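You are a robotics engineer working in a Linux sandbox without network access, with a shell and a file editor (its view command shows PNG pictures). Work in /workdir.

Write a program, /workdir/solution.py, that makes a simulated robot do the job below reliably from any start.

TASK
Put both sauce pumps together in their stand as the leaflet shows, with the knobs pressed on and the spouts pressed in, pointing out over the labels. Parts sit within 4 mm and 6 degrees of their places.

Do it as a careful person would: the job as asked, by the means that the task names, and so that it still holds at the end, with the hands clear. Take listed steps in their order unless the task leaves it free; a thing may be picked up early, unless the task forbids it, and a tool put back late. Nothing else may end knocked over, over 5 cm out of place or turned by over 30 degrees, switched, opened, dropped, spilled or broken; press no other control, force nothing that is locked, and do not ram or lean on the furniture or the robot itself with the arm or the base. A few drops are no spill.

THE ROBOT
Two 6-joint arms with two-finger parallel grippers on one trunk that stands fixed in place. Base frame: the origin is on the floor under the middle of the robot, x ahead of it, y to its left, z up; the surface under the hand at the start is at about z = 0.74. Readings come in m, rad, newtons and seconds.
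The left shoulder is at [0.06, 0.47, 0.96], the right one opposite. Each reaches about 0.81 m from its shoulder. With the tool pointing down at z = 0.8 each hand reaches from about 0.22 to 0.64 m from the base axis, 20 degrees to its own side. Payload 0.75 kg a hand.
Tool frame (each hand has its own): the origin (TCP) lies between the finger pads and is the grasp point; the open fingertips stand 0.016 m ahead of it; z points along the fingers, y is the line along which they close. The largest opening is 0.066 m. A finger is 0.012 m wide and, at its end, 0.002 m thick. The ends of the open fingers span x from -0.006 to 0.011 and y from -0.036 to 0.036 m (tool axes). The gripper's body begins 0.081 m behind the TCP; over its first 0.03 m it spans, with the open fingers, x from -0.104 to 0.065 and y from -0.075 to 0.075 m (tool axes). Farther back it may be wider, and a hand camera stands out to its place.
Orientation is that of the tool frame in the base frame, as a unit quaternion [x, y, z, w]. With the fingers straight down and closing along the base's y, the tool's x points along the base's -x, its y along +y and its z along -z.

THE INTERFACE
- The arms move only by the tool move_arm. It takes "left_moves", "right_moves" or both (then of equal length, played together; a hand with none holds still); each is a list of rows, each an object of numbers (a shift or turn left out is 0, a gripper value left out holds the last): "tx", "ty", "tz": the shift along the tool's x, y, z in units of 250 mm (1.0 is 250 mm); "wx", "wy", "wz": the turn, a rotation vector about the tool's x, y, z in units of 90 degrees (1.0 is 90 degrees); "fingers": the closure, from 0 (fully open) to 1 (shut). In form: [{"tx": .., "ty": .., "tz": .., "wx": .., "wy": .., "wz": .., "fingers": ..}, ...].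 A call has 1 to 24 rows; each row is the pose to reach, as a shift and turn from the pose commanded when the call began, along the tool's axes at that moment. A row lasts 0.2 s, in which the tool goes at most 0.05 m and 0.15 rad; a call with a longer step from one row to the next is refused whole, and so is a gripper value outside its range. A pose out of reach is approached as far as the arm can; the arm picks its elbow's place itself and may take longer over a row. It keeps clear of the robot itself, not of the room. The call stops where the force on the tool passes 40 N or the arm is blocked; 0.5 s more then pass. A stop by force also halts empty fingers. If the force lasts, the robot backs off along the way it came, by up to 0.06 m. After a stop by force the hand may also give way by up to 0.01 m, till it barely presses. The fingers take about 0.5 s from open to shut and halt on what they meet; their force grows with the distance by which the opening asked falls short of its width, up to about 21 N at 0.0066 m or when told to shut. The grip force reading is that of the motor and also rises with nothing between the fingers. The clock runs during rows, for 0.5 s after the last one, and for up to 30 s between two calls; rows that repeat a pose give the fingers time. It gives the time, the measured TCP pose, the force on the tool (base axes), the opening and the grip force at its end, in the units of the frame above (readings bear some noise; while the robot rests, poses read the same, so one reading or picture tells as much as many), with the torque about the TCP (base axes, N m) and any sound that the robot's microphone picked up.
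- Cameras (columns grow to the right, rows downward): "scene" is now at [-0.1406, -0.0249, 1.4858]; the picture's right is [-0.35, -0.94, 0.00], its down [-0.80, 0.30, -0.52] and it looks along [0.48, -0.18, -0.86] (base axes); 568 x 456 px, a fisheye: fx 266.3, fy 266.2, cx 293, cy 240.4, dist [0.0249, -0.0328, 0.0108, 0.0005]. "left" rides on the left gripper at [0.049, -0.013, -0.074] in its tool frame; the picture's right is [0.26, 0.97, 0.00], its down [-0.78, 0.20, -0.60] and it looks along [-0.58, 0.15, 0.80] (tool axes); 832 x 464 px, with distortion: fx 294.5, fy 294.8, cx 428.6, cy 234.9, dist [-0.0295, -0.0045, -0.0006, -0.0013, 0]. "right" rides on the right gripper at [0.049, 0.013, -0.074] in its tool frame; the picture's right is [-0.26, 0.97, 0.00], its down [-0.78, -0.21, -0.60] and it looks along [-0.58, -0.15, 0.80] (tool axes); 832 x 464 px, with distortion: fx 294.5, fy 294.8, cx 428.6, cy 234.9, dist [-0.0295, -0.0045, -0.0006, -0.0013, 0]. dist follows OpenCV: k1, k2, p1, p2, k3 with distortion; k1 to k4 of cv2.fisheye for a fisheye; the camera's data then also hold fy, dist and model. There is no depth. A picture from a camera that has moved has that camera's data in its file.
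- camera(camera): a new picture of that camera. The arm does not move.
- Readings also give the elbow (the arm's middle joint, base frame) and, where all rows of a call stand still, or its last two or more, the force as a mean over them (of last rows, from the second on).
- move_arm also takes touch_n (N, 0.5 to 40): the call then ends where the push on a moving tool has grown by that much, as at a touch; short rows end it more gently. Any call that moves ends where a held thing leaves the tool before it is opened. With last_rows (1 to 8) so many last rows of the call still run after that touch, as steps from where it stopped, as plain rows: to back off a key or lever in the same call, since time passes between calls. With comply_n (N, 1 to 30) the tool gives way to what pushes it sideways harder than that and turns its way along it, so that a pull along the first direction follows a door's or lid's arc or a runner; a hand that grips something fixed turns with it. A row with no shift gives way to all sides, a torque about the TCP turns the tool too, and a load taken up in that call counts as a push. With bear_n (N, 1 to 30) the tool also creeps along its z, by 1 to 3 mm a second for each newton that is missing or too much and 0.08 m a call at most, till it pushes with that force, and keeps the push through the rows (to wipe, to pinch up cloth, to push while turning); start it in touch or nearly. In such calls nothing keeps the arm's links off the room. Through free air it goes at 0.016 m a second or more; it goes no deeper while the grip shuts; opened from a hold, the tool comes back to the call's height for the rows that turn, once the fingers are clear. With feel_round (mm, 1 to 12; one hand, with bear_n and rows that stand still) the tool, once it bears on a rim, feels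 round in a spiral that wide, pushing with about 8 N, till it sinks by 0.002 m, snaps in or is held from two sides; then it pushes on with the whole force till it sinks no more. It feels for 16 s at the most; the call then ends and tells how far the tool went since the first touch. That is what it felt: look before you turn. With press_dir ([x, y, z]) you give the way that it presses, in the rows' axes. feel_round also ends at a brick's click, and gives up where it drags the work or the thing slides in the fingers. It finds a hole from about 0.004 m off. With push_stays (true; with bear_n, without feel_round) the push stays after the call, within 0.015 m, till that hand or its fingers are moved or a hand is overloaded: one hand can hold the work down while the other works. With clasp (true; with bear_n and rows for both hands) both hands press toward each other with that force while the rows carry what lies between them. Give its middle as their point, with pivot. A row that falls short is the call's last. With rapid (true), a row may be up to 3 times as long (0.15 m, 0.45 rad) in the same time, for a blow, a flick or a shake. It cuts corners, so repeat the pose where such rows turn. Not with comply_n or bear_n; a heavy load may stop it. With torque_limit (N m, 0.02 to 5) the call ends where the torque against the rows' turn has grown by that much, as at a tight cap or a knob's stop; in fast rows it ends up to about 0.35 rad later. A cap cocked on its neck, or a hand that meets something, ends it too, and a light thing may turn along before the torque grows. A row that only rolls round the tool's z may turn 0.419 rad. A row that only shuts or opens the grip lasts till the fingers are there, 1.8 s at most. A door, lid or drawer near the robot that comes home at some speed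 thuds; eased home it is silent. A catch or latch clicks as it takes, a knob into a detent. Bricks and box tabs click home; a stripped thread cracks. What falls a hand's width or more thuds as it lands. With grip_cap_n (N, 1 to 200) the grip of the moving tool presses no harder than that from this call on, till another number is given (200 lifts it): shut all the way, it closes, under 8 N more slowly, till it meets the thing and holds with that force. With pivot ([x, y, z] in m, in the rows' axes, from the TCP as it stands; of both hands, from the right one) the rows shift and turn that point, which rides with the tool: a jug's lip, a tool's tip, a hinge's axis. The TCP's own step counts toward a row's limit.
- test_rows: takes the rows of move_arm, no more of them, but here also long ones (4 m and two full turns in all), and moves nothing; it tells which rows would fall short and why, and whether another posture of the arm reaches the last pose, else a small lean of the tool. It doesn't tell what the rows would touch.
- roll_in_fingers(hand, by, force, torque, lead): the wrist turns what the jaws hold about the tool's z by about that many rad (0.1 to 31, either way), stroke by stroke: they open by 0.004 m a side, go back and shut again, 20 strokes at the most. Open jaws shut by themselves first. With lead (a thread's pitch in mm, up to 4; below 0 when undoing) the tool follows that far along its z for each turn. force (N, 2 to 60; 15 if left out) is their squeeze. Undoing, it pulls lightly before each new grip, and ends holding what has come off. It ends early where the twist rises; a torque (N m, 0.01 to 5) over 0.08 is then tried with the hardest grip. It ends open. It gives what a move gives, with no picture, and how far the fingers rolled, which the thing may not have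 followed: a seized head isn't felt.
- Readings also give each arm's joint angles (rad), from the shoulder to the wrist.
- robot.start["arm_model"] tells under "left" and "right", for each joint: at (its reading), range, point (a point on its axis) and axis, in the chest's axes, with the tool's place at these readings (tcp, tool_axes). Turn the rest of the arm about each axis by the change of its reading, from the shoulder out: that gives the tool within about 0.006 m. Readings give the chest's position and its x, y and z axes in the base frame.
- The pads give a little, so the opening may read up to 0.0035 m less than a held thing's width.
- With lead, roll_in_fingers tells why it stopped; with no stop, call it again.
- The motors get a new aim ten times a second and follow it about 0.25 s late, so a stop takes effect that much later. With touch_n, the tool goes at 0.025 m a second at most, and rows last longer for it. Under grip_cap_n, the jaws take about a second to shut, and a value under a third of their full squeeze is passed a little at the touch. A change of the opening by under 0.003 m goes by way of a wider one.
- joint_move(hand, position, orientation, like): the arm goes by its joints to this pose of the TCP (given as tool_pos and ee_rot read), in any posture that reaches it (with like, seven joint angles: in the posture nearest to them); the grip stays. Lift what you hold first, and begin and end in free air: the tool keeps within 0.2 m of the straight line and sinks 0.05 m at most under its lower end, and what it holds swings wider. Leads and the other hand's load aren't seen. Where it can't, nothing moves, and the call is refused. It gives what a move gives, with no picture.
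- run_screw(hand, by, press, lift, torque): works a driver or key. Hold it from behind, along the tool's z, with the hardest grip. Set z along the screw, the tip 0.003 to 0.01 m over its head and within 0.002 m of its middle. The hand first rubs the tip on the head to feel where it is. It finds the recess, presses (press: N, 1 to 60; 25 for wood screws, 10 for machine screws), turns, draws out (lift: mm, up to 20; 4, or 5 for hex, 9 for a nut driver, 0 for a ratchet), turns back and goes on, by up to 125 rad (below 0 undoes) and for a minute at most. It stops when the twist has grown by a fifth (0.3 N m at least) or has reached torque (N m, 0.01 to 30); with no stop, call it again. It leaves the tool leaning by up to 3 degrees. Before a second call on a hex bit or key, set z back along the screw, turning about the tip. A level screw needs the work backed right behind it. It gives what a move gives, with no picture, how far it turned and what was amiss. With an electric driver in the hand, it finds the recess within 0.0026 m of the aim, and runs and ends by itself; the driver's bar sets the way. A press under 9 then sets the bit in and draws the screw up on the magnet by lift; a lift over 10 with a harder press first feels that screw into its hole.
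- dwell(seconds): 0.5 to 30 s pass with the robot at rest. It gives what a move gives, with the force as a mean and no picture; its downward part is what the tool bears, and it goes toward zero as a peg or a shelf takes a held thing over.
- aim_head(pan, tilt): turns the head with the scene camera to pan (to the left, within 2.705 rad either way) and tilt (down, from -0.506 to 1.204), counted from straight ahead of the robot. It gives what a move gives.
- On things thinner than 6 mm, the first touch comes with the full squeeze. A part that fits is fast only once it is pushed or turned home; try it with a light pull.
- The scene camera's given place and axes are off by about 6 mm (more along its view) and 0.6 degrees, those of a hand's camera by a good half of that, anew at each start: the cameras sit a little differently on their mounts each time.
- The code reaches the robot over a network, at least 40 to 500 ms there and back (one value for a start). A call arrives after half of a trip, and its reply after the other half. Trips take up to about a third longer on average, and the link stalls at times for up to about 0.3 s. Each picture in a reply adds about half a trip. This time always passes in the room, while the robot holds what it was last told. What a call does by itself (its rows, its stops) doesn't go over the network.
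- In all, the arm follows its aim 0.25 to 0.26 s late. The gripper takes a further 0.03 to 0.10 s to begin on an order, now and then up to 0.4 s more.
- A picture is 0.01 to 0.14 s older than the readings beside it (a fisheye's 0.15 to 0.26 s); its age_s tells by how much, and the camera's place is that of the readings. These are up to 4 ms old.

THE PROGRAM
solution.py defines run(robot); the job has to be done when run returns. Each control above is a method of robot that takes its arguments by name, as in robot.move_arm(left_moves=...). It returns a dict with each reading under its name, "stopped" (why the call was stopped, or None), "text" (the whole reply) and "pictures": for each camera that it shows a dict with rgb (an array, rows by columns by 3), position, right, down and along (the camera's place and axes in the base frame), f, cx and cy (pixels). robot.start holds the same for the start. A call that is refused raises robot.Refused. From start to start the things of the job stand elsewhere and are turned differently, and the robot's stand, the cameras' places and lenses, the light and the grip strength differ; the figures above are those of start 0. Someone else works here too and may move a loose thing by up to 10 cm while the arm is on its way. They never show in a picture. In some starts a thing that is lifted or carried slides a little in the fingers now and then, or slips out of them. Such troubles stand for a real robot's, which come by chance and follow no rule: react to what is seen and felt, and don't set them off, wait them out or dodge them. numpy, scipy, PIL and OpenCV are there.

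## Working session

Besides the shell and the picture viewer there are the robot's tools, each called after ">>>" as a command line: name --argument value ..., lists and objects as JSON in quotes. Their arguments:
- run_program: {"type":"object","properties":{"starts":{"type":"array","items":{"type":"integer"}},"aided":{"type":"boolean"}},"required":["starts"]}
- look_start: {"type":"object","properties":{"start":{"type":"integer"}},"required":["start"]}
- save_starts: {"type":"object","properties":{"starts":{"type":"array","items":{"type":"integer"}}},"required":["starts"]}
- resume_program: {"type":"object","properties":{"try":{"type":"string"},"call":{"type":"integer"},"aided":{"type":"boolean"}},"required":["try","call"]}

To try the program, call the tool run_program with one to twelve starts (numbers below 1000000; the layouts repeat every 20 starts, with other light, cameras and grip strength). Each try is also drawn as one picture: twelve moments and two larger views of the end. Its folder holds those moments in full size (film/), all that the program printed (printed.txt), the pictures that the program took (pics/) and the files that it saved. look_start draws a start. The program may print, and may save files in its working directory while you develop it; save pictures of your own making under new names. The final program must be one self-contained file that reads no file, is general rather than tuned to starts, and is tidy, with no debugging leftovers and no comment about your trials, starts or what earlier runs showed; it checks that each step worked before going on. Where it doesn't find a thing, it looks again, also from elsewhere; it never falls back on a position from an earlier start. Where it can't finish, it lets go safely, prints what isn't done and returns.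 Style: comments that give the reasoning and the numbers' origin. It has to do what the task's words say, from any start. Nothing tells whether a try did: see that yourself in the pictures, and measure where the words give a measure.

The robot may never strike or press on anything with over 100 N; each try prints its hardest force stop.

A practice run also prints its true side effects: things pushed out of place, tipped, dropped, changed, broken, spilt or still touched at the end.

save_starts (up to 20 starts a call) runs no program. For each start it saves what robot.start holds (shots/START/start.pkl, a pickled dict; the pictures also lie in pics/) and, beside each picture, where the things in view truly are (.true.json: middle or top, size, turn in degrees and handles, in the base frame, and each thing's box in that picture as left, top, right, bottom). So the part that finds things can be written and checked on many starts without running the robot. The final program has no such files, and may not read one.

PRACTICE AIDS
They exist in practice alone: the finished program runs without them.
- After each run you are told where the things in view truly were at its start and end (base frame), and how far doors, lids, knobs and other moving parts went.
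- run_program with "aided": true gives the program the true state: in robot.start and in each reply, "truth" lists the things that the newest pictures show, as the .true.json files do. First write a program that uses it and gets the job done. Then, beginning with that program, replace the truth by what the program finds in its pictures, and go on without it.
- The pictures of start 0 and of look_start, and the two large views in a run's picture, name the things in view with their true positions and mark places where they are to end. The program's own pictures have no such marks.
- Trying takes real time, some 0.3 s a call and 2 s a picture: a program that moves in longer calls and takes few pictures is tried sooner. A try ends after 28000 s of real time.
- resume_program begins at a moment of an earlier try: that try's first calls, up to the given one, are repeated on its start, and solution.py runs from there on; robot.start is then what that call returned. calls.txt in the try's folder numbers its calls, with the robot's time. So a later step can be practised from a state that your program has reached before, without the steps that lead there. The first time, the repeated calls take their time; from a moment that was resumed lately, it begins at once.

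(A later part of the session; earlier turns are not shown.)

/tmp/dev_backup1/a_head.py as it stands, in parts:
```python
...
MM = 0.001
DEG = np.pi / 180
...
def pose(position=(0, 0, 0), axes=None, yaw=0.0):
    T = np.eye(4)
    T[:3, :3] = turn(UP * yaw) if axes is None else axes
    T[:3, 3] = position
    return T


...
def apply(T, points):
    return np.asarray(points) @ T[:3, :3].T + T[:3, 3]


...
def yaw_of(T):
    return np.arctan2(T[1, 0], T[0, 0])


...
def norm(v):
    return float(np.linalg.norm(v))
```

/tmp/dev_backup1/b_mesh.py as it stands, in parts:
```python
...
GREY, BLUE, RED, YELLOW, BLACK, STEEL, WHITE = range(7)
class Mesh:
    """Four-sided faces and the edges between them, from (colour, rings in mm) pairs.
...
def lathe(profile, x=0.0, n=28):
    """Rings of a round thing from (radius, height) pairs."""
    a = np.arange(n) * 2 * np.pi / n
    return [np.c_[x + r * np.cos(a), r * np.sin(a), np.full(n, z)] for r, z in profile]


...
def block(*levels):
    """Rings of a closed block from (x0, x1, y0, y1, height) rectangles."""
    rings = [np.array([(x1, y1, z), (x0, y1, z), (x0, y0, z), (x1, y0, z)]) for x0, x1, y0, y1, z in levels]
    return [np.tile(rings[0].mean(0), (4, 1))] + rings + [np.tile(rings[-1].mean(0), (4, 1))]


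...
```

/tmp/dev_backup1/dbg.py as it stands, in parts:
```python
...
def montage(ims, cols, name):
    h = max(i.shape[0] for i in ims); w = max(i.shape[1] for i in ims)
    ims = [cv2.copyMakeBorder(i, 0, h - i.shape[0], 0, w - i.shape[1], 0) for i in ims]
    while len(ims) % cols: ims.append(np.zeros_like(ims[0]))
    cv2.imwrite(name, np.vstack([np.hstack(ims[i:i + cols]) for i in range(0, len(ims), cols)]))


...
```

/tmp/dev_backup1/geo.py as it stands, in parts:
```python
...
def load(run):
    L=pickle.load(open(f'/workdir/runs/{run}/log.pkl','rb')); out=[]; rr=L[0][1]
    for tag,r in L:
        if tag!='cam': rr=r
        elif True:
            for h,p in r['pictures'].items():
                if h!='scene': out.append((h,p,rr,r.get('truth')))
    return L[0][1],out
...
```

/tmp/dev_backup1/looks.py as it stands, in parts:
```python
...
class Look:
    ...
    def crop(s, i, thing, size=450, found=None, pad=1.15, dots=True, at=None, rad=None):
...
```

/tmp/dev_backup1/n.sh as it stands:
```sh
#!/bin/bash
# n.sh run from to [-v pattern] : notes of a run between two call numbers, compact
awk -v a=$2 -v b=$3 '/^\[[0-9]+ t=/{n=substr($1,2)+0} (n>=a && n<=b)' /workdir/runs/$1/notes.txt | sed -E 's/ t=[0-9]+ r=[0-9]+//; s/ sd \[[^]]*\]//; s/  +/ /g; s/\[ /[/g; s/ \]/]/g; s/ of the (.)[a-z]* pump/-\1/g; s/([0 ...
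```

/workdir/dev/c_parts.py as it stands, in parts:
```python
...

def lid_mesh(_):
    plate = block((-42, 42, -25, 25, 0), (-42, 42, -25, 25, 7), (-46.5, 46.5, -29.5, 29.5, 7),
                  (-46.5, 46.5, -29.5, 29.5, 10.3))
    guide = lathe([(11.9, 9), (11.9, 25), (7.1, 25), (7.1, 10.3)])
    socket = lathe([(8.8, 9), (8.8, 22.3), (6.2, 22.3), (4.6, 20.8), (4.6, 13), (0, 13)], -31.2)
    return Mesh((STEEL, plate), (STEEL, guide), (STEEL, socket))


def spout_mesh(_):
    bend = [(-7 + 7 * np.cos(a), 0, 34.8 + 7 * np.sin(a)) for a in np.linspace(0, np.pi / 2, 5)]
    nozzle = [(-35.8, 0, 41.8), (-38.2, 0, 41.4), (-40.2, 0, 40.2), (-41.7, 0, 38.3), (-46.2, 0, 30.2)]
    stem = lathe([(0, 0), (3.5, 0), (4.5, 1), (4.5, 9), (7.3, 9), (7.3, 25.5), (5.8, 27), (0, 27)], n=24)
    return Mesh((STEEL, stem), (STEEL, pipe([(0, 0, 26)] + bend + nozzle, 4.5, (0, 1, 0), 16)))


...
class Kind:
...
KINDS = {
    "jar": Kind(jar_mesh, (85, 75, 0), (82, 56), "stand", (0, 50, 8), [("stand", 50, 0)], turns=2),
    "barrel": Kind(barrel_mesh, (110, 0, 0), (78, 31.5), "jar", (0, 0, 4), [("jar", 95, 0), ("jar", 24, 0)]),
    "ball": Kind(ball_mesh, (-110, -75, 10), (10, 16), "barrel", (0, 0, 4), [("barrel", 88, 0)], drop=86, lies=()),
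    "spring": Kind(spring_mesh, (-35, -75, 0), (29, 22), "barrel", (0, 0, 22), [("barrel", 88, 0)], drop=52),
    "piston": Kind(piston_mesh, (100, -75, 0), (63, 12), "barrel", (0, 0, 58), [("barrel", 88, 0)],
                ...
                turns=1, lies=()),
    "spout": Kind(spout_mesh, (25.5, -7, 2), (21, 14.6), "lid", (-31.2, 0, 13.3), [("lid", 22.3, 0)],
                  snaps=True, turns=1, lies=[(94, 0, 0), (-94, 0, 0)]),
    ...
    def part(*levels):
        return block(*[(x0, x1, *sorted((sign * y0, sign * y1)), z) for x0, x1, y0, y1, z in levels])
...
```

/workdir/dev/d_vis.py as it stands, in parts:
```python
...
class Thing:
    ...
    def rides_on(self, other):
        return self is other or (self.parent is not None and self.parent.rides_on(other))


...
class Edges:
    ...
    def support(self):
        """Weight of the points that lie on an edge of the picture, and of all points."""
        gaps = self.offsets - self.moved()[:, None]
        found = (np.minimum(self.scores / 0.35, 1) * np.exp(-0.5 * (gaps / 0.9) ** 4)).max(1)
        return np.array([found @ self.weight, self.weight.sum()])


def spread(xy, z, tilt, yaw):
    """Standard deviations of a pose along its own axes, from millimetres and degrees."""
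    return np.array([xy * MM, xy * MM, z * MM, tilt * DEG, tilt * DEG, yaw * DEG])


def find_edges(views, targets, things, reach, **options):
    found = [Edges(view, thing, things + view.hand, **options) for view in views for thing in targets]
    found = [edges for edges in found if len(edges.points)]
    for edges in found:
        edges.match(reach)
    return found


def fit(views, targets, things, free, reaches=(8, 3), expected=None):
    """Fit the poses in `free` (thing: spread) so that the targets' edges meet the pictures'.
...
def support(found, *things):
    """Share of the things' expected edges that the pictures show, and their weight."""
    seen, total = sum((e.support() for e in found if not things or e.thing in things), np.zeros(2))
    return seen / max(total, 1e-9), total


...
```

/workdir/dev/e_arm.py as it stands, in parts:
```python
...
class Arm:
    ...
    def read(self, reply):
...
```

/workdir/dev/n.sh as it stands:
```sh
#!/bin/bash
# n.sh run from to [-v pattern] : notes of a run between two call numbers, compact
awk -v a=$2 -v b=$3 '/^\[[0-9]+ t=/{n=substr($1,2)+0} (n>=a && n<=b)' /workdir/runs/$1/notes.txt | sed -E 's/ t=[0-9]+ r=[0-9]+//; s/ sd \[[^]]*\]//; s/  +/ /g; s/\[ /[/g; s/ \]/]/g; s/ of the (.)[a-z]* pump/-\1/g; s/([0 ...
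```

View /workdir/m1.png

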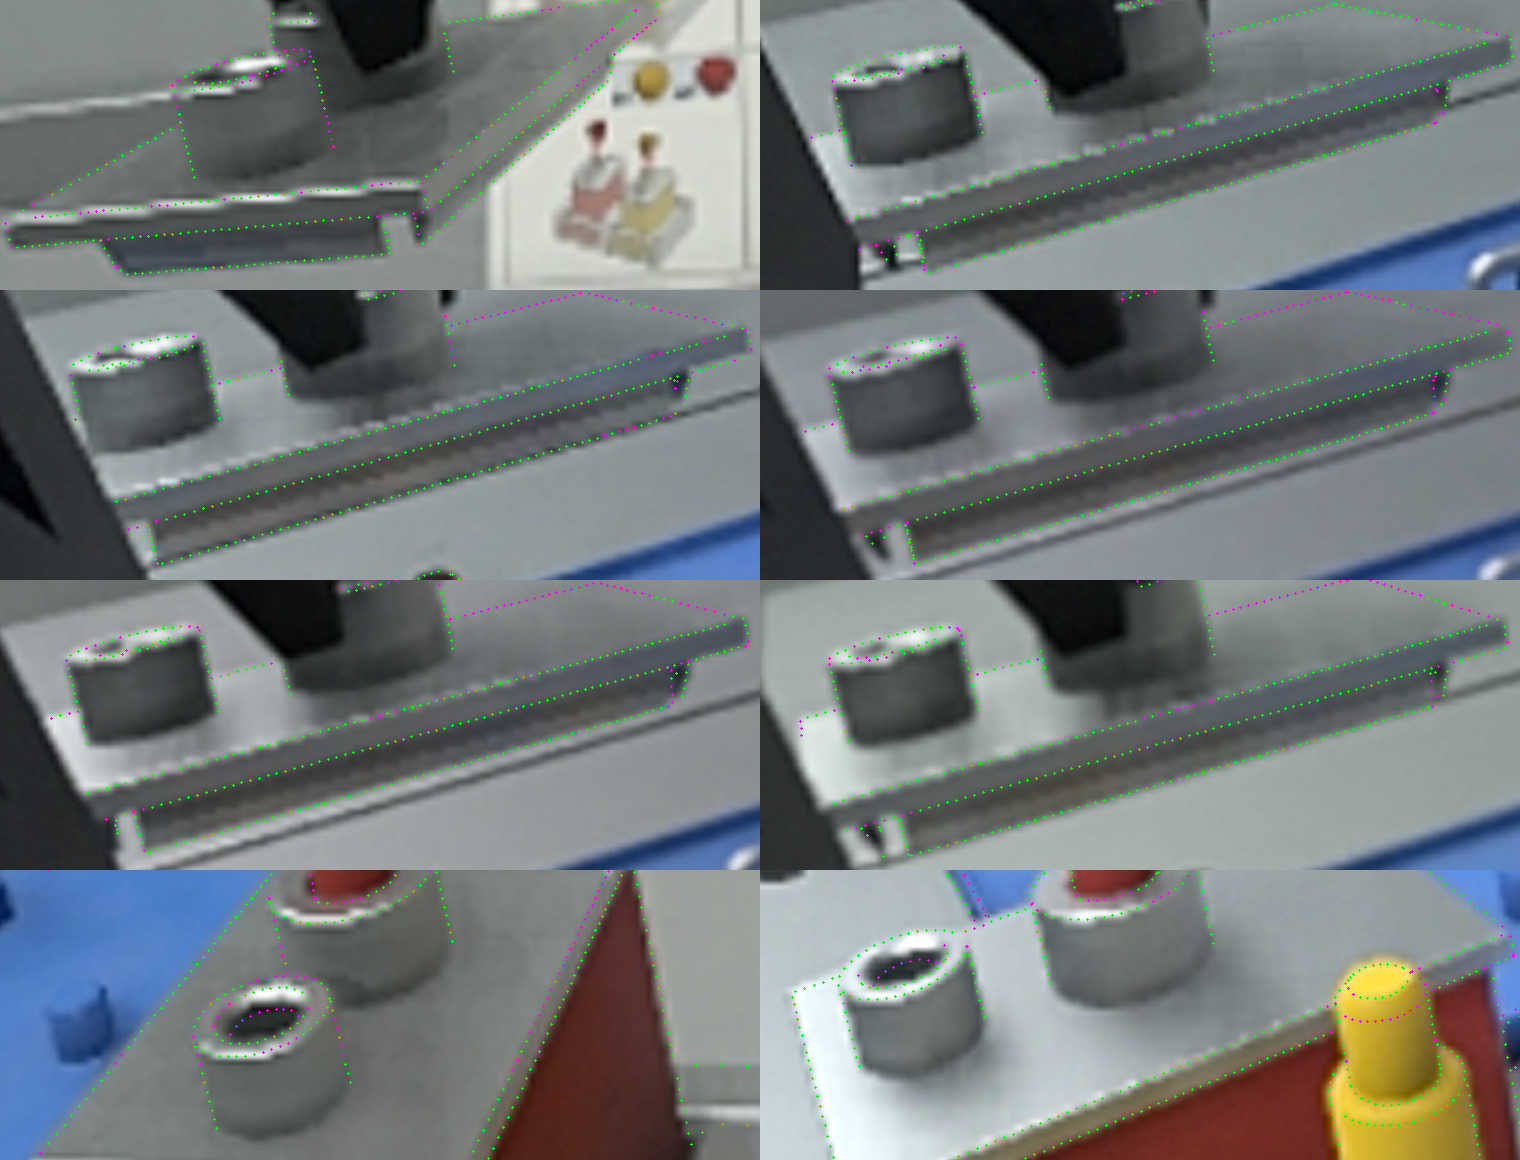

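```bash
cd /workdir; export OMP_NUM_THREADS=1; python - <<'EOF'
s=open('dev/c_parts.py').read()
a=s.index("def lid_mesh"); b=s.index("def spout_mesh")
s=s[:a]+'''def lid_mesh(_):
    plate = block((-46.2, 46.2, -29.4, 29.4, 7), (-46.2, 46.2, -29.4, 29.4, 10.7))
    # Four wedges underneath lead the lid into the jar from up to 3 mm off.
    wedges = [block((-36.2, 36.2, 22.1, 22.5, 0), (-36.2, 36.2, 22.1, 25, 7)),
              block((38.8, 39.2, -19.2, 19.2, 0), (38.8, 42, -19.2, 19.2, 7))]
    wedges += [np.array(wedge) * [-1, -1, 1] for wedge in wedges]
    guide = lathe([(12, 9), (12, 24.7), (6.9, 24.7), (6.9, 10.7)])
    socket = lathe([(8.9, 9), (8.9, 22.9), (6.2, 22.9), (4.6, 21.2), (4.6, 13), (0, 13)], -31.2)
    return Mesh(*[(STEEL, rings) for rings in (plate, *wedges, guide, socket)])


'''+s[b:]
s=s.replace('[("lid", 22.3, 0)]','[("lid", 22.9, 0)]')
open('dev/c_parts.py','w').write(s)
EOF
python - <<'EOF'
import pickle
L=pickle.load(open('/workdir/runs/012_start8/log.pkl','rb'))
for t in L[393][3]['truth']:
    if 'yellow' in t['name'] or 'lid' in t['name'] or 'stand' in t['name']: print(t)
EOF
cat /tmp/tr.py
```

```text
{'name': 'pump stand', 'centre': [0.391, -0.041, 0.765], 'size': [0.2, 0.124, 0.05], 'yaw': -90.0, 'tilt': 0, 'foot_top_z': [0.74, 0.79]}
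{'name': 'pump lid', 'centre': [0.392, 0.009, 0.848], 'size': [0.059, 0.093, 0.025], 'yaw': -90.0, 'tilt': 0, 'foot_top_z': [0.836, 0.861]}
{'name': 'yellow jar', 'centre': [0.392, -0.09, 0.795], 'size': [0.056, 0.09, 0.095], 'yaw': -90.0, 'tilt': 0, 'foot_top_z': [0.748, 0.843]}
{'name': 'yellow piston', 'centre': [0.392, -0.091, 0.851], 'size': [0.024, 0.024, 0.081], 'yaw': -120.0, 'tilt': 1, 'foot_top_z': [0.81, 0.892]}
{'name': 'pump lid', 'centre': [0.391, -0.092, 0.861], 'size': [0.059, 0.093, 0.025], 'yaw': -91.0, 'tilt': 0, 'foot_top_z': [0.849, 0.874]}
{'name': 'yellow knob', 'centre': [0.475, 0.218, 0.756], 'size': [0.032, 0.032, 0.025], 'yaw': -90.0, 'tilt': 0, 'foot_top_z': [0.744, 0.769]}
import pickle,sys,numpy as np
L=pickle.load(open('/workdir/runs/%s/log.pkl'%sys.argv[1],'rb'))
for c in L[int(sys.argv[2])-1:int(sys.argv[3])]:
    T=c[3].get('truth',[]); st=[t for t in T if t['name']=='pump stand']
    if not st or c[1]!='move_arm': continue
    print(c[0],np.round(np.array(st[0]['centre'][:2])*1000),st[0]['yaw'],[(t['name'].split()[-1],(np.round((np.array(t['centre'])-st[0]['centre'])*1000)).astype(int).tolist(),t['yaw'],t['tilt']) for t in T if 'centre' in t and any(w in t['name'] for w in sys.argv[4].split(',')) and abs(t['centre'][1]-st[0]['centre'][1]-float(sys.argv[5]))<0.03 and abs(t['centre'][0]-st[0]['centre'][0])<0.08])
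```

```bash
cd /workdir; export OMP_NUM_THREADS=1; python /tmp/tr.py 012_start8 379 412 jar,lid,piston -0.05 | cut -c1-200; dev/n.sh 012_start8 377 396 | grep -E "hand" | cut -c1-160
```

```text
380 [391. -41.] -90.0 [('jar', [1, -49, 30], -90.0, 0), ('piston', [1, -49, 85], -120.0, 0), ('lid', [1, -48, 145], -90.0, 0)]
383 [391. -41.] -90.0 [('jar', [1, -49, 30], -90.0, 0), ('piston', [1, -49, 85], -120.0, 0), ('lid', [3, -50, 141], -91.0, 1)]
384 [391. -41.] -90.0 [('jar', [1, -49, 30], -90.0, 0), ('piston', [1, -49, 85], -120.0, 0), ('lid', [1, -49, 132], -91.0, 0)]
385 [391. -41.] -90.0 [('jar', [1, -49, 30], -90.0, 0), ('piston', [1, -49, 85], -120.0, 0), ('lid', [2, -49, 132], -91.0, 1)]
386 [391. -41.] -90.0 [('jar', [1, -49, 30], -90.0, 0), ('piston', [1, -49, 85], -120.0, 0), ('lid', [1, -49, 131], -91.0, 1)]
387 [391. -41.] -90.0 [('jar', [1, -49, 30], -90.0, 0), ('piston', [1, -49, 85], -120.0, 0), ('lid', [1, -50, 133], -91.0, 0)]
390 [391. -41.] -90.0 [('jar', [1, -49, 30], -90.0, 0), ('piston', [1, -49, 85], -120.0, 0), ('lid', [1, -50, 116], -91.0, 0)]
391 [391. -41.] -90.0 [('jar', [1, -49, 30], -90.0, 0), ('piston', [1, -49, 86], -120.0, 0), ('lid', [1, -50, 98], -91.0, 0)]
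392 [391. -41.] -90.0 [('jar', [1, -49, 30], -90.0, 0), ('piston', [1, -50, 86], -120.0, 2), ('lid', [0, -51, 97], -91.0, 0)]
395 [391. -41.] -90.0 [('jar', [1, -49, 30], -90.0, 0), ('piston', [1, -51, 86], -120.0, 3), ('lid', [1, -52, 91], -91.0, 1)]
396 [391. -41.] -90.0 [('jar', [1, -49, 30], -90.0, 0), ('piston', [2, -50, 86], -120.0, 1), ('lid', [2, -51, 89], -94.0, 3)]
397 [391. -41.] -90.0 [('jar', [1, -49, 30], -90.0, 0), ('piston', [2, -50, 86], -120.0, 1), ('lid', [2, -50, 91], -94.0, 3)]
400 [391. -41.] -90.0 [('jar', [1, -49, 30], -90.0, 0), ('piston', [2, -50, 86], -120.0, 2), ('lid', [2, -51, 97], -91.0, 0)]
403 [391. -41.] -90.0 [('jar', [1, -49, 30], -90.0, 0), ('piston', [2, -52, 86], -120.0, 5), ('lid', [3, -53, 90], -91.0, 0)]
404 [391. -41.] -90.0 [('jar', [1, -49, 30], -90.0, 0), ('piston', [3, -51, 86], -120.0, 4), ('lid', [3, -52, 90], -92.0, 1)]
405 [391. -41.] -90.0 [('jar', [1, -49, 30], -90.0, 0), ('piston', [3, -51, 86], -120.0, 4), ('lid', [3, -52, 90], -93.0, 0)]
408 [391. -41.] -90.0 [('jar', [1, -49, 30], -90.0, 0), ('piston', [3, -52, 86], -120.0, 5), ('lid', [4, -53, 96], -91.0, 1)]
411 [391. -41.] -90.0 [('jar', [1, -49, 30], -90.0, 0), ('piston', [4, -53, 86], -120.0, 6), ('lid', [5, -54, 91], -90.0, 1)]
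412 [391. -41.] -90.0 [('jar', [1, -49, 30], -90.0, 0), ('piston', [5, -52, 86], -120.0, 6), ('lid', [6, -52, 90], -91.0, 0)]
[379] right hand [0.8 0.1 0.9 0.0 0.1 0.0] [0.7 505.3]
[379] left hand [0.8 -2.1 0.6 0.0 0.0 0.0] [0.7 783.2]
[382] right hand [0.0 0.2 -0.4 -0.1 0.1 -0.0] [0.7 521.0]
[382] left hand [0.0 -0.1 -0.1 0.0 0.0 -0.] [0.7 740.6]
[389] right hand [0.0 -0.1 0.9 0.0 0.0 0.0] [0.7 510.]
[389] left hand [-0.1 -0.1 -0.3 0.0 -0. -0.0] [0.7 726.6]
[394] right hand [0.0 1.1 0.4 -0.2 0.2 -0.0] [0.7 514.7]
[394] left hand [-0.1 -0. -0.0 0.0 0.0 -0.] [0.7 658.]
```

```bash
cd /workdir; export OMP_NUM_THREADS=1; cat > /tmp/ev.py <<'EOF'
exec(open('/workdir/dev/looks.py').read())
import re,subprocess
SET={"jar": spread(0.7, 0.3, 0.2, 0.7), "barrel": spread(0.7, 0.3, 0.4, 0.01), "piston": spread(0.5, 0.7, 1.5, 0.01), "lid": spread(0.6, 0.5, 0.3, 0.7)}
SET2={"jar": spread(0.7, 0.2, 0.2, 0.7), "barrel": spread(0.5, 0.2, 0.8, 0.01), "piston": spread(0.5, 1, 3, 0.01), "lid": spread(0.6, 0.4, 0.3, 0.7), "spout": spread(0.3,0.5,1,4), "knob": spread(0.3,0.5,1,0.01)}
SLIDING = np.array([2 * MM, 0.8 * MM, 2 * MM, 1 * DEG, 3 * DEG, 1 * DEG])
def seat(t):
    k=t.name.split()[0]; s=KINDS[k].seat*[1,1 if 'red' in t.name else -1,1]
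    y=yaw_of(t.local); n=KINDS[k].turns
    return pose(s,yaw=y if n==0 else round(y*n/(2*np.pi))*2*np.pi/n)
def tru(T,t):
    k=t.name.split()[0]; c=apply(t.T,t.mesh.middle)
    o=[np.array(x['centre']) for x in T if 'centre' in x and x['name'].split()[-1]==k]
    return min(o,key=lambda p:norm(p-c)) if o else None
def variant(L,part,v):
    stand=L['stand']; kind=part.name.split()[0]; col='red' if 'red' in part.name else 'yellow'
    base=stand if kind=='jar' else L[KINDS[kind].base+' '+col]
    near=apply(part.T,[0,0,0]); tg=L.near(near)
    free={h: spread(3,3,.8,.8) for h in L.hands}|{part.parent:SLIDING}; exp={}
    if v=='A':
        free|={t:SET[t.name.split()[0]] for t in L.fixtures if t.loose}
    else:
        if v in 'BD': tg=[t for t in tg if t.rides_on(stand) or t is part]
        if v=='C': free[stand]=spread(1,.01,.01,.4)
        for t in tg:
            if t is not stand and t.rides_on(stand) and t.name.split()[0] in SET2 and (v!='D' or col in t.name):
                free[t]=SET2[t.name.split()[0]]; exp[t]=seat(t)
    found,_=fit(L.views,tg,L.things,free,(16,7,3),exp)
    return base,found
out=[]
for s in map(int,sys.argv[2].split(',')):
    run=f'012_start{s}'; log=pickle.load(open(f'/workdir/runs/{run}/log.pkl','rb'))
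    txt=subprocess.run(f"dev/n.sh {run} 0 9999 | awk '/=====/{{k=$3;n=0}} /seen/&&(n++==1||k~/lid/&&n>1&&n<9){{print k,$1}}'",shell=True,capture_output=True,text=True).stdout
    for k,col,c in re.findall(r'(\w+)-(.) \[(\d+)',txt):
        c=int(c); T=log[c-1][3]['truth']+log[c-2][3]['truth']; row=[]
        for v in sys.argv[1]:
            t0=time.time(); L=Look(run,c,True); part=L[k+(' red' if col=='r' else ' yellow')]
            base,found=variant(L,part,v)
            a,b=tru(T,part),tru(T,base)
            e=(apply(part.T,part.mesh.middle)-apply(base.T,base.mesh.middle)-(a-b))*1000 if a is not None and b is not None else np.full(3,np.nan)
            row.append(np.r_[e,time.time()-t0])
        out.append((run,c,k,np.array(row)))
        pickle.dump(out,open(f'/tmp/ev_{sys.argv[2]}.pkl','wb'))
EOF
(timeout 570 python /tmp/ev.py ABCD 8,1 &  timeout 570 python /tmp/ev.py ABCD 2,7 ; wait)
cat > /tmp/evs.py <<'EOF'
import pickle,glob,numpy as np
np.set_printoptions(precision=2,suppress=True,linewidth=200)
o=[x for f in glob.glob('/tmp/ev_*.pkl') for x in pickle.load(open(f,'rb'))]
for k in 'jar barrel ball spring piston lid spout knob'.split():
    a=np.array([x[3] for x in o if x[2]==k and np.isfinite(x[3]).all()])
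    if not len(a): continue
    print(k,len(a))
    for i in range(a.shape[1]):
        m=np.median(a[:,i,:3],0); d=a[:,i,:3]-m
        print('  ',i,'med',m,'rms',np.sqrt((d**2).mean(0)),'max',np.abs(d).max(0),'t %.1f'%a[:,i,3].mean())
EOF
python /tmp/evs.py
```

```text
jar 8
   0 med [0.38 0.04 0.06] rms [0.69 0.85 0.25] max [1.65 1.59 0.52] t 1.2
   1 med [0.29 0.71 0.46] rms [0.56 0.84 0.28] max [1.21 1.33 0.38] t 0.7
   2 med [0.19 0.6  0.31] rms [0.59 0.8  0.26] max [1.44 1.15 0.47] t 1.0
   3 med [0.29 0.38 0.35] rms [0.53 0.77 0.29] max [1.21 1.38 0.57] t 0.8
barrel 8
   0 med [ 0.    0.08 -0.33] rms [0.63 0.4  0.32] max [0.91 0.66 0.54] t 1.3
   1 med [ 0.16 -0.07 -0.29] rms [0.54 0.39 0.32] max [0.74 0.85 0.52] t 1.0
   2 med [ 0.02 -0.04 -0.29] rms [0.58 0.41 0.36] max [0.89 0.94 0.69] t 1.2
   3 med [ 0.16 -0.15 -0.27] rms [0.55 0.41 0.3 ] max [0.69 0.96 0.5 ] t 1.0
ball 8
   0 med [ 1.09 -0.45 -1.18] rms [0.58 0.68 0.61] max [1.04 1.17 1.1 ] t 2.0
   1 med [ 0.97 -0.49 -0.6 ] rms [0.6  0.57 0.5 ] max [1.04 0.92 0.83] t 1.4
   2 med [ 0.86 -0.58 -0.58] rms [0.54 0.69 0.48] max [0.97 1.2  0.75] t 1.7
   3 med [ 1.   -0.42 -0.67] rms [0.62 0.56 0.43] max [1.09 0.9  0.72] t 1.5
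spring 8
   0 med [ 1.    0.27 -1.17] rms [0.82 1.09 1.9 ] max [1.48 1.82 4.69] t 1.7
   1 med [ 0.51 -0.18  0.83] rms [0.55 0.85 1.9 ] max [0.88 1.59 2.91] t 1.7
   2 med [ 0.51  0.19 -0.09] rms [0.73 0.92 1.97] max [1.06 1.51 4.07] t 2.0
   3 med [ 0.51 -0.01 -0.04] rms [0.82 0.89 2.03] max [1.6  1.34 3.96] t 1.6
piston 8
   0 med [ 0.16 -0.28 -0.06] rms [0.62 0.52 0.53] max [1.18 0.86 1.22] t 1.8
   1 med [-0.19 -0.56  0.41] rms [0.68 0.53 0.33] max [1.17 1.12 0.48] t 1.7
   2 med [-0.3  -0.32  0.28] rms [0.62 0.59 0.24] max [1.03 1.21 0.41] t 1.7
   3 med [-0.3  -0.52  0.32] rms [0.69 0.55 0.31] max [1.36 1.21 0.55] t 1.5
lid 35
   0 med [0.14 0.43 0.03] rms [0.89 1.   0.49] max [3.29 2.77 1.39] t 2.8
   1 med [ 0.24 -0.11 -0.04] rms [0.58 0.69 0.34] max [1.99 2.18 0.9 ] t 2.8
   2 med [ 0.11 -0.03 -0.08] rms [0.52 0.75 0.36] max [1.48 2.33 0.8 ] t 3.0
   3 med [ 0.2  -0.03  0.11] rms [0.59 0.67 0.36] max [1.72 1.64 1.04] t 2.8
spout 6
   0 med [-0.32 -0.34 -1.23] rms [0.58 0.27 0.62] max [0.85 0.51 1.04] t 3.0
   1 med [-0.49 -0.44 -0.32] rms [0.7  0.43 0.56] max [1.57 0.76 0.99] t 3.6
   2 med [-0.48 -0.35 -0.34] rms [0.7  0.43 0.56] max [1.58 0.84 0.98] t 3.4
   3 med [-0.34 -0.3  -0.83] rms [0.7  0.35 0.46] max [1.58 0.65 0.75] t 3.2
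knob 6
   0 med [ 0.18  0.09 -0.07] rms [0.54 0.57 0.47] max [0.81 0.88 0.67] t 2.7
   1 med [-0.1  -0.17 -0.08] rms [0.55 0.34 0.45] max [0.9  0.62 0.82] t 2.9
   2 med [-0.08 -0.21 -0.09] rms [0.6  0.39 0.43] max [0.87 0.7  0.81] t 3.3
   3 med [-0.06 -0.16 -0.05] rms [0.61 0.43 0.5 ] max [0.88 0.57 0.78] t 2.8
```

```bash
cd /workdir; export OMP_NUM_THREADS=1; cat > /tmp/bore.py <<'EOF'
exec(open('/workdir/dev/looks.py').read())
import re,subprocess
ims=[]
for s in (0,1,2,5,6,7,8):
    run=f'012_start{s}'
    txt=subprocess.run(f"dev/n.sh {run} 0 9999 | awk '/=====/{{k=$3}} /needed/{{c=$1}} /saved/&&k~/ball|spring/{{print k,c}}'",shell=True,capture_output=True,text=True).stdout
    for k,col,c in re.findall(r'(\w+)-(.) \[(\d+)',txt):
        L=Look(run,int(c)); col=' red' if col=='r' else ' yellow'; ball,spring,bar=L['ball'+col],L['spring'+col],L['barrel'+col]
        t=L[k+col]; f=find_edges(L.views,[t],L.things,3,spacing=1.5)
        r=[np.array(support(f))]
        if k=='ball':
            spring.parent=bar; spring.local=pose((0,0,.022))
            f,_=fit(L.views,[spring],L.things,{spring:spread(1,1,.01,90)}); r.append(np.array(support(f))); spring.local=pose((0,0,1))
        print(s,k,*r,end=' | ')
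        if s in (1,5,6,8): ims.append(L.crop(0,bar,size=300,at=(0,0,60),rad=22,dots=col==' red'))
    print()
montage(ims,4,'/workdir/m1.png')
EOF
python /tmp/bore.py
```

```text
0 ball [ 0.64 47.  ] [ 0.67 90.65] | 0 ball [ 0.75 47.  ] [ 0.53 92.75] | 0 spring [  0.54 185.85] | 0 spring [  0.56 178.5 ] | 
1 ball [ 0.75 47.  ] [ 0.69 91.35] | 1 ball [ 0.73 47.  ] [ 0.65 92.4 ] | 1 spring [  0.61 179.55] | 1 spring [  0.68 183.75] | 
2 ball [ 0.73 44.  ] [ 0.49 73.5 ] | 2 ball [ 0.61 44.  ] [ 0.67 80.5 ] | 2 spring [  0.66 141.75] | 2 spring [  0.52 169.75] | 
5 ball [ 0.44 47.  ] [ 0.53 93.1 ] | 5 ball [ 0.71 44.  ] [ 0.61 69.15] | 5 spring [  0.59 177.1 ] | 5 spring [  0.61 157.85] | 
6 ball [ 0.64 47.  ] [ 0.61 92.4 ] | 6 ball [ 0.7 44. ] [ 0.59 82.25] | 6 spring [  0.56 172.9 ] | 6 spring [  0.58 162.4 ] | 
7 ball [ 0.71 47.  ] [ 0.53 80.5 ] | 7 ball [ 0.78 44.  ] [ 0.68 83.3 ] | 7 spring [  0.61 181.3 ] | 7 spring [  0.61 152.25] | 
8 ball [ 0.63 45.  ] [ 0.69 84.  ] | 8 ball [ 0.78 44.  ] [ 0.68 82.6 ] | 8 spring [  0.52 162.75] | 8 spring [  0.64 164.15] | 
```

View /workdir/m1.png

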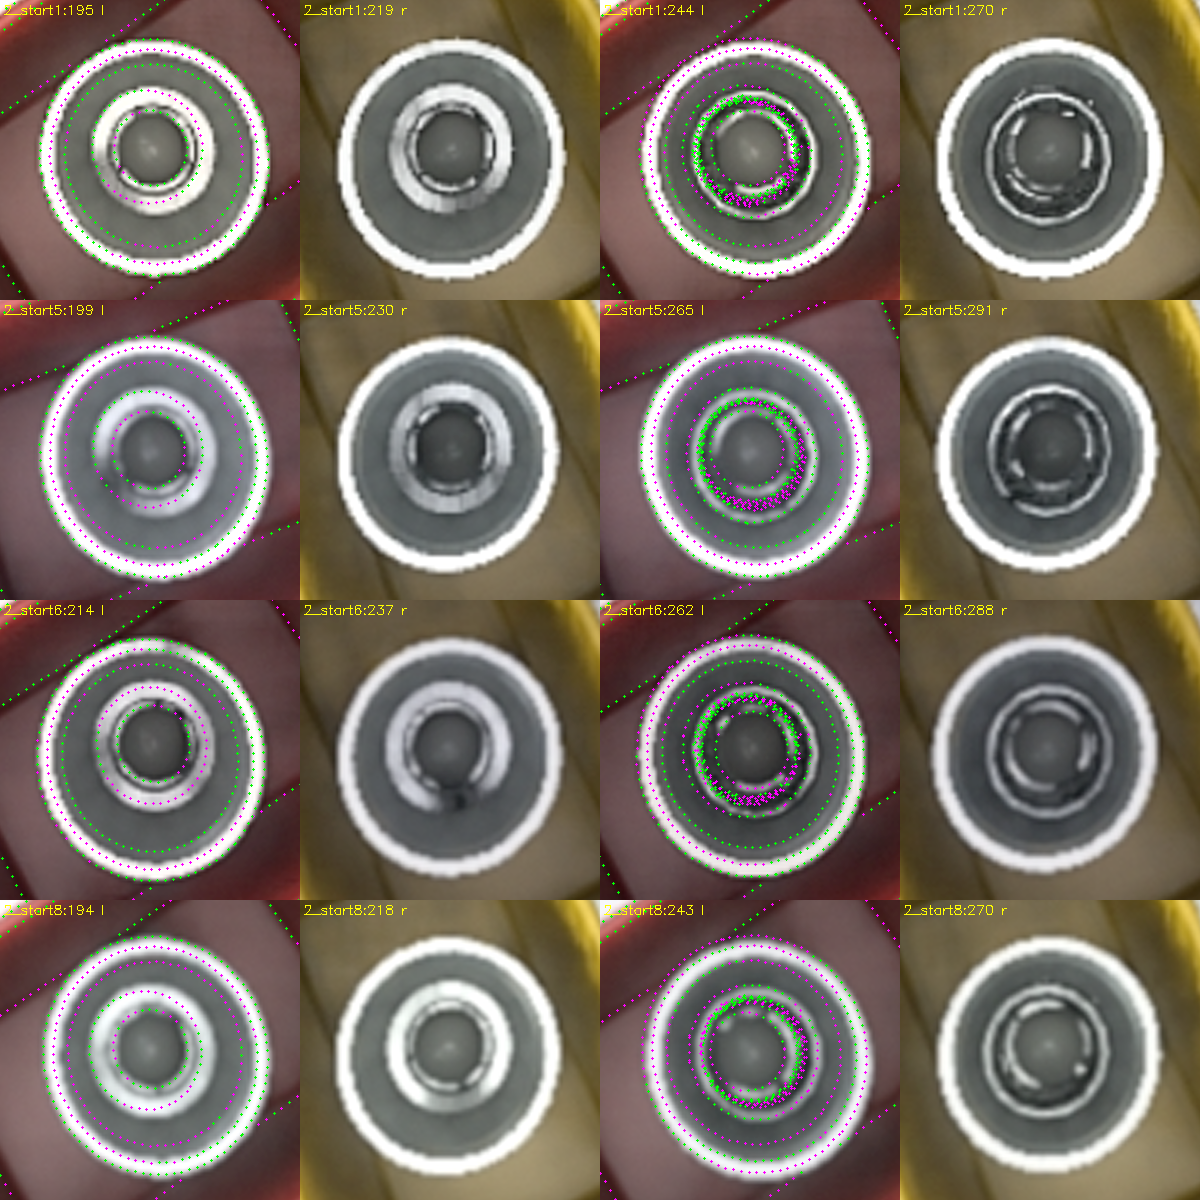

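```bash
cd /workdir; export OMP_NUM_THREADS=1; python /tmp/st.py 012 2>&1 | cut -c1-170 | tail -45; dev/n.sh 012_start5 0 9999 | grep -A12 "===== spout" | grep -E "needed|TROUB|hunt|====" | head -12 | cut -c1-200; cat /tmp/dry.py
```

```text
reach 118 mean [-0.09  0.14 -0.08] p68 [0.75 0.75 0.93] p95 [1.45 1.45 1.51] max [ 5.96  2.93 12.72]
hover 139 mean [ 0.18 -0.07 -0.27] p68 [0.72 0.92 1.05] p95 [1.47 1.74 2.43] max [2.38 2.22 4.26]
hovers {'jar': [2, 13, 1], 'barrel': [0, 0, 13, 1], 'ball': [0, 11, 2, 0, 1], 'spring': [0, 12, 2], 'piston': [0, 13, 1], 'lid': [12, 0, 11, 0, 0, 0, 0, 1], 'spout': [1, 
placed jar mean [ 0.24 -0.56  0.06 -0.25  0.12 -0.02] max [1.07 1.53 0.84 0.6  0.43 0.44]
placed barrel mean [-0.23  0.11  0.34  0.05  0.07  0.  ] max [0.64 0.59 0.74 0.46 0.27 0.  ]
placed piston mean [-0.21 -0.02 -0.15  0.01 -0.32  0.  ] max [1.05 0.48 0.46 0.46 0.83 0.  ]
placed lid mean [ 0.1   0.06  0.45  0.39 -0.14 -0.01] max [0.83 1.05 0.9  1.24 0.46 0.79]
placed spout mean [ 0.05 -0.06  0.24 -0.02 -0.29  0.16] max [0.53 0.62 0.8  0.89 1.62 1.04]
placed knob mean [-0.01 -0.12  0.58  0.04 -0.07  0.  ] max [0.53 0.97 0.77 1.2  0.33 0.  ]
('*', '-', 'stand') 39 med 0.75 w 182 minw 130 0.06@012:9:18 0.09@012:7:27 0.22@012:7:18 0.29@012:7:25
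('jar', 'take', 'jar') 31 med 0.77 w 333 minw 259 0.01@012:0:46 0.07@012:6:68 0.70@012:5:43 0.71@012:2:41
('*', 'fit', 'stand') 401 med 0.71 w 133 minw 27 0.40@012:1:118 0.43@012:1:125 0.45@012:5:81 0.45@012:5:81
('jar', 'fit', 'jar') 44 med 0.71 w 444 minw 360 0.66@012:8:86 0.68@012:5:60 0.68@012:7:80 0.68@012:1:58
('*', 'insp', 'stand') 97 med 0.68 w 188 minw 46 0.31@012:5:265 0.32@012:5:199 0.36@012:1:244 0.37@012:1:195
('jar', 'insp', 'jar') 14 med 0.84 w 259 minw 235 0.81@012:8:64 0.82@012:8:93 0.82@012:0:78 0.82@012:6:65
('barrel', 'take', 'barrel') 28 med 0.60 w 162 minw 120 0.39@012:5:99 0.46@012:5:101 0.49@012:8:96 0.51@012:0:153
('barrel', 'fit', 'barrel') 72 med 0.81 w 265 minw 101 0.70@012:5:122 0.72@012:6:135 0.72@012:7:154 0.72@012:8:158
('barrel', 'fit', 'jar') 72 med 0.80 w 282 minw 196 0.62@012:7:203 0.67@012:1:165 0.68@012:0:184 0.68@012:6:184
('barrel', 'insp', 'barrel') 14 med 0.82 w 84 minw 80 0.79@012:2:135 0.80@012:5:136 0.80@012:6:190 0.80@012:7:168
('ball', 'take', 'ball') 28 med 1.00 w 20 minw 3 0.99@012:8:197 0.99@012:1:198 0.99@012:7:235 0.99@012:1:175
('ball', 'fit', 'ball') 50 med 0.80 w 34 minw 29 0.55@012:0:229 0.58@012:8:182 0.59@012:1:214 0.60@012:0:233
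('ball', 'fit', 'barrel') 50 med 0.74 w 133 minw 115 0.61@012:7:227 0.62@012:7:251 0.63@012:7:247 0.64@012:8:213
('ball', 'insp', 'barrel') 14 med 0.65 w 122 minw 115 0.50@012:2:220 0.53@012:0:214 0.56@012:5:199 0.60@012:0:238
('spring', 'take', 'spring') 28 med 0.57 w 160 minw 125 0.52@012:1:249 0.53@012:0:241 0.53@012:0:279 0.53@012:5:235
('spring', 'fit', 'spring') 46 med 0.45 w 292 minw 210 0.32@012:2:286 0.33@012:0:288 0.33@012:0:253 0.34@012:7:295
('spring', 'fit', 'barrel') 46 med 0.72 w 125 minw 102 0.46@012:1:265 0.50@012:2:292 0.57@012:7:302 0.63@012:5:279
('spring', 'insp', 'barrel') 14 med 0.67 w 110 minw 102 0.29@012:8:243 0.35@012:7:307 0.37@012:6:288 0.41@012:0:274
('piston', 'take', 'piston') 28 med 0.84 w 110 minw 85 0.79@012:8:273 0.80@012:6:291 0.81@012:2:300 0.81@012:0:303
('piston', 'fit', 'piston') 42 med 0.71 w 169 minw 64 0.50@012:5:314 0.55@012:6:311 0.58@012:2:321 0.58@012:5:344
('piston', 'fit', 'barrel') 42 med 0.75 w 92 minw 63 0.67@012:1:285 0.67@012:0:345 0.68@012:1:314 0.69@012:8:315
('piston', 'insp', 'piston') 14 med 0.71 w 92 minw 82 0.64@012:0:360 0.65@012:7:364 0.65@012:8:300 0.67@012:7:336
('lid', 'take', 'lid') 26 med 0.86 w 250 minw 214 0.05@012:5:392 0.79@012:8:334 0.80@012:1:334 0.81@012:2:362
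('lid', 'fit', 'lid') 70 med 0.70 w 348 minw 267 0.40@012:1:378 0.50@012:1:381 0.56@012:8:438 0.60@012:8:433
('lid', 'fit', 'piston') 36 med 0.76 w 35 minw 12 0.56@012:7:384 0.62@012:6:360 0.63@012:2:377 0.64@012:6:367
('lid', 'fit', 'jar') 34 med 0.67 w 79 minw 16 0.26@012:8:438 0.29@012:8:433 0.35@012:8:426 0.40@012:8:423
('lid', 'insp', 'lid') 11 med 0.79 w 258 minw 244 0.74@012:8:368 0.74@012:5:387 0.77@012:7:400 0.78@012:6:383
('spout', 'take', 'spout') 18 med 0.86 w 114 minw 86 0.78@012:6:456 0.79@012:5:441 0.81@012:6:454 0.82@012:6:426
('spout', 'fit', 'spout') 17 med 0.81 w 109 minw 78 0.08@012:5:449 0.73@012:7:478 0.73@012:6:467 0.73@012:6:463
('spout', 'fit', 'lid') 17 med 0.80 w 189 minw 178 0.67@012:6:467 0.68@012:6:463 0.74@012:7:478 0.75@012:5:449
('spout', 'insp', 'spout') 8 med 0.81 w 120 minw 108 0.78@012:6:451 0.79@012:2:462 0.79@012:2:490 0.80@012:7:466
('knob', 'take', 'knob') 16 med 0.92 w 107 minw 87 0.87@012:2:493 0.87@012:7:499 0.87@012:2:495 0.88@012:6:484
('knob', 'fit', 'knob') 16 med 0.86 w 147 minw 133 0.80@012:1:504 0.82@012:6:494 0.82@012:2:531 0.84@012:6:490
('knob', 'fit', 'piston') 16 med 0.78 w 77 minw 53 0.73@012:6:494 0.73@012:1:504 0.74@012:7:508 0.74@012:2:501
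('knob', 'insp', 'knob') 8 med 0.88 w 110 minw 106 0.77@012:6:532 0.84@012:2:543 0.87@012:1:514 0.88@012:2:516
[438] ===== spout-r
[441] needed spout-r [0.7 86.4]
[443] needed spout-r [0.8 133.4]
import pickle,time,json,glob,sys
for f in sorted(glob.glob('/workdir/dev/[a-g]_*.py')): exec(open(f).read())
np.set_printoptions(precision=2, suppress=True, linewidth=220)
class R: pass
def bench(i):
    r=R(); r.start=pickle.load(open(f'/workdir/shots/{i}/start.pkl','rb')); b=Bench(r)
    t={x['name']:x for x in json.load(open(f'/workdir/shots/{i}/pics/000_scene.true.json'))['things']}
    for s,n in(('left','red jar'),('right','yellow jar')):
        J=pose((*t[n]['centre'][:2],0.744),yaw=(t[n]['yaw']+90)*DEG); b.trays[s].T=J@inv(b.parts['jar',s].local)
    b.stand.T=pose((*t['pump stand']['centre'][:2],0.74),yaw=(t['pump stand']['yaw']+90)*DEG)
    return b
def al(T): return 'az %4.0f lean %2.0f'%(np.arctan2(-T[0,1],T[1,1])/DEG,np.arccos(-T[2,2])/DEG)
if __name__=='__main__':
  for i in range(20):
    t0=time.time(); b=bench(i); t1=time.time(); c=plan_pull(b)
    print(i,b.stand.at,round(yaw_of(b.stand.T)/DEG),c and (c[0].side,al(c[1]),c[1][:3,3]*1000),'%.1f %.1f'%(t1-t0,time.time()-t1))
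  for i in (0,5):
    b=bench(i); b.stand.T=pose((0.40,-0.04,0.74))
    for k,part in b.parts.items():
        t0=time.time()
        try:
            arm,hold,seat=plan_grasp(b,part)
            P=part.T@hold; L=shifted(part.base.T@seat@hold,UP*(part.facts.release-part.facts.seat[2])); room=Room(b,arm)
            print(part.name.ljust(28),arm.side,al(P),'%.2f %.1f'%(arm.ease(P),1000*room.clearance(P,min(OPEN,part.facts.width+0.014))),'->',al(L),'%.2f %.1f'%(arm.ease(L),1000*room.clearance(L,min(OPEN,part.facts.width+0.008))),'%.1fs'%(time.time()-t0))
        except Trouble as e: print(e); seat=part.seat
        part.parent=part.base; part.local=seat
```

```bash
cd /workdir; ls runs/012_start7/ | grep -vE "^o[0-9]|^look|^state" ; ls runs/012_start7/film | head -20; python - <<'EOF'
import json,numpy as np
for i in range(20):
    t=json.load(open(f'/workdir/shots/{i}/pics/000_scene.true.json'))['things']
    d={x['name']:x for x in t}
    print(i,[ (n,d[n]['centre'][:2],d[n]['yaw']) for n in d if n in('pump stand',) or 'tray' in n], [n for n in d if not any(w in n for w in 'jar barrel ball spring piston lid spout knob stand tray'.split())])
EOF
```

```text
calls.txt
film
film.png
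log.pkl
notes.txt
pics
printed.txt
solution.py
00_0s.png
01_37s.png
02_72s.png
03_110s.png
04_159s.png
05_223s.png
06_283s.png
07_399s.png
08_550s.png
09_720s.png
10_802s.png
11_917s.png
0 [('pump stand', [0.525, -0.061], -106.0)] []
1 [('pump stand', [0.546, -0.052], -85.0)] []
2 [('pump stand', [0.557, -0.049], -79.0)] []
3 [('pump stand', [0.529, -0.056], -75.0)] []
4 [('pump stand', [0.571, -0.053], -119.0)] []
5 [('pump stand', [0.592, -0.041], -78.0)] []
6 [('pump stand', [0.572, -0.059], -98.0)] []
7 [('pump stand', [0.6, -0.038], -91.0)] []
8 [('pump stand', [0.506, -0.03], -93.0)] []
9 [('pump stand', [0.572, -0.045], -77.0)] []
10 [('pump stand', [0.497, -0.036], -95.0)] []
11 [('pump stand', [0.515, -0.065], -77.0)] []
12 [('pump stand', [0.514, -0.06], -107.0)] []
13 [('pump stand', [0.606, -0.063], -93.0)] []
14 [('pump stand', [0.521, -0.047], -114.0)] []
15 [('pump stand', [0.583, -0.064], -104.0)] []
16 [('pump stand', [0.538, -0.062], -77.0)] []
17 [('pump stand', [0.519, -0.05], -69.0)] []
18 [('pump stand', [0.597, -0.048], -112.0)] []
19 [('pump stand', [0.607, -0.045], -74.0)] []
```

View /workdir/runs/012_start7/pics/000_scene.png

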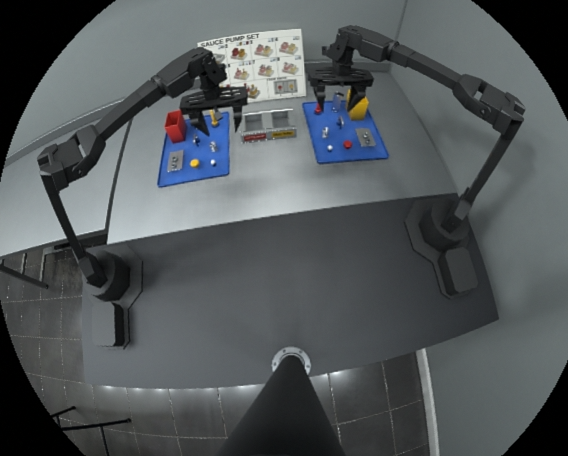

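```bash
cd /workdir; dev/n.sh 012_start1 400 9999 'hand|needed|truth|all |saved|reach|grasp|gap|grip|^\[[0-9]+\] [a-z]+-. ' | cut -c1-150 | tail -64 | head -50
```

```text
[405] placed [0.1 0.1 0.0 -0.1 -0.1 -0.0]
[405] ===== spout-r
[405] plan left lean 10.0 [-0.4 1.0 0.9 0.0 0.9 -0.2] [-1.0 0.9 0.9 0.1 1.2 -0.8]
[417] seen [-0.6 -1.5 25.6] [-0.8 0.4 0.5] pad [0.3 0.0 20.2]
[418] down 7.6 [0.9 0.1 8.6] [0. -1.1 1.]
[419] down 7.0 [0.8 -0.0 7.2] [2.2 -3.7 0.7]
[421] seen [0.9 -0.4 7.5] [-0.3 -0.4 -0.2] pad [0.2 0.2 20.2]
[422] down 0.5 [0.3 -0.1 0.4] [-0.2 -1.2 1.5]
[423] down -6.5 [0.5 -0.7 -3.7] [0.1 -1.1 6.5]
[424] down -7.0 [0.7 -0.5 -4.8] [-0.6 -2. 8.5]
[425] down -11.0 [0.9 -0.7 -7.0] [-3.7 4.1 5.2]
[426] !!! heard: snap
[426] press 7 [0.7 -0.5 -9.3] [1.4 -3.1 9.6]
[427] above seat [0.6 -0.5 -0.2 -0.3 -0.3 -0.1]
[434] placed [0.3 -0.3 0.2 -0.3 -0.9 0.0]
[434] ===== spout-y
[434] plan right lean 5.0 [0.2 1.0 0.9 -0. 1.0 0.] [0.8 0.7 1.2 -0.0 1.1 0.6]
[445] seen [-0.3 0.9 27.3] [-0.1 0.3 -0.2] pad [0.6 0.2 21.4]
[446] down 9.3 [0.7 -0.5 9.5] [-0.5 0.7 1.5]
[447] down 7.0 [0.4 -0.6 8.1] [0.6 1. 0.2]
[449] seen [0.6 -0.8 8.2] [-0.2 0.0 -0.1] pad [0.9 0.3 21.2]
[450] down 1.3 [0.6 0. 2.5] [0.3 0.1 1.3]
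[451] down -5.7 [0.6 0.2 -2.6] [-0.2 -0.3 4.9]
[452] down -7.0 [0.5 0.3 -3.7] [-0.9 -0.7 5.8]
[453] down -11.0 [1.0 0.8 -5.8] [-2.7 -2.6 9.8]
[454] press 7 [0.6 0.6 -7.0] [1.3 1.4 9.3]
[455] !!! heard: snap
[455] press 10 [0.3 0.0 -9.7] [2.2 3.0 11.6]
[456] above seat [0.3 0.1 -0.6 0.3 -0.2 -0.1]
[462] placed [-0.0 0.0 -0.2 -0.1 -0.4 -0.2]
[462] ===== knob-r
[462] plan right lean 20.0 [0.2 0.7 1.7 0.5 0.6 -1.5] [0.9 0.8 0.8 -0.0 1.0 0.1]
[473] seen [-1.2 2.9 26.4] [0.2 0.1 -0.] pad [-0. 0.3 21.2]
[474] down 8.5 [0.3 -0.4 8.4] [0.7 0.5 0.8]
[475] down 7.0 [0.8 -0.0 7.0] [-0.8 -1.9 0.2]
[477] seen [0.5 0.0 7.2] [-0.0 -0.3 0.] pad [0.0 0.3 21.2]
[478] down 0.2 [0.1 -0.8 -0.3] [-1.3 -1.6 0.6]
[479] down -6.8 [0.4 -0.6 -6.6] [0.4 0. 1.5]
[480] down -7.0 [0.2 -0.2 -6.9] [-0.5 -2.6 0.2]
[481] !!! heard: snap
[481] down -11.0 [0.3 0.3 -8.8] [-0.1 0.8 4.5]
[482] above seat [0.2 0.3 0.3 0.2 -0.1 -0.2]
[489] placed [0.3 -0.3 0.3 -0.3 0.2 0.]
[489] ===== knob-y
[489] plan left lean 35.0 [-0.7 0.7 1.6 1.0 0.6 -1.9] [-1.0 0.9 0.8 -0.0 0.7 0.0]
[500] seen [-0.4 0.9 26.0] [-0.2 0.4 -0.] pad [-0.1 0.0 20.3]
[501] down 8.0 [0.5 0.2 8.9] [1.1 -0.5 1.5]
[502] down 7.0 [0.2 1.0 4.9] [-1.1 2.9 0.6]
[504] seen [0.2 0.3 4.4] [0.1 0.0 0.] pad [0.3 0.2 20.1]
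[505] down -2.6 [-0.2 0.1 -3.9] [0.7 -1.7 1.]
```

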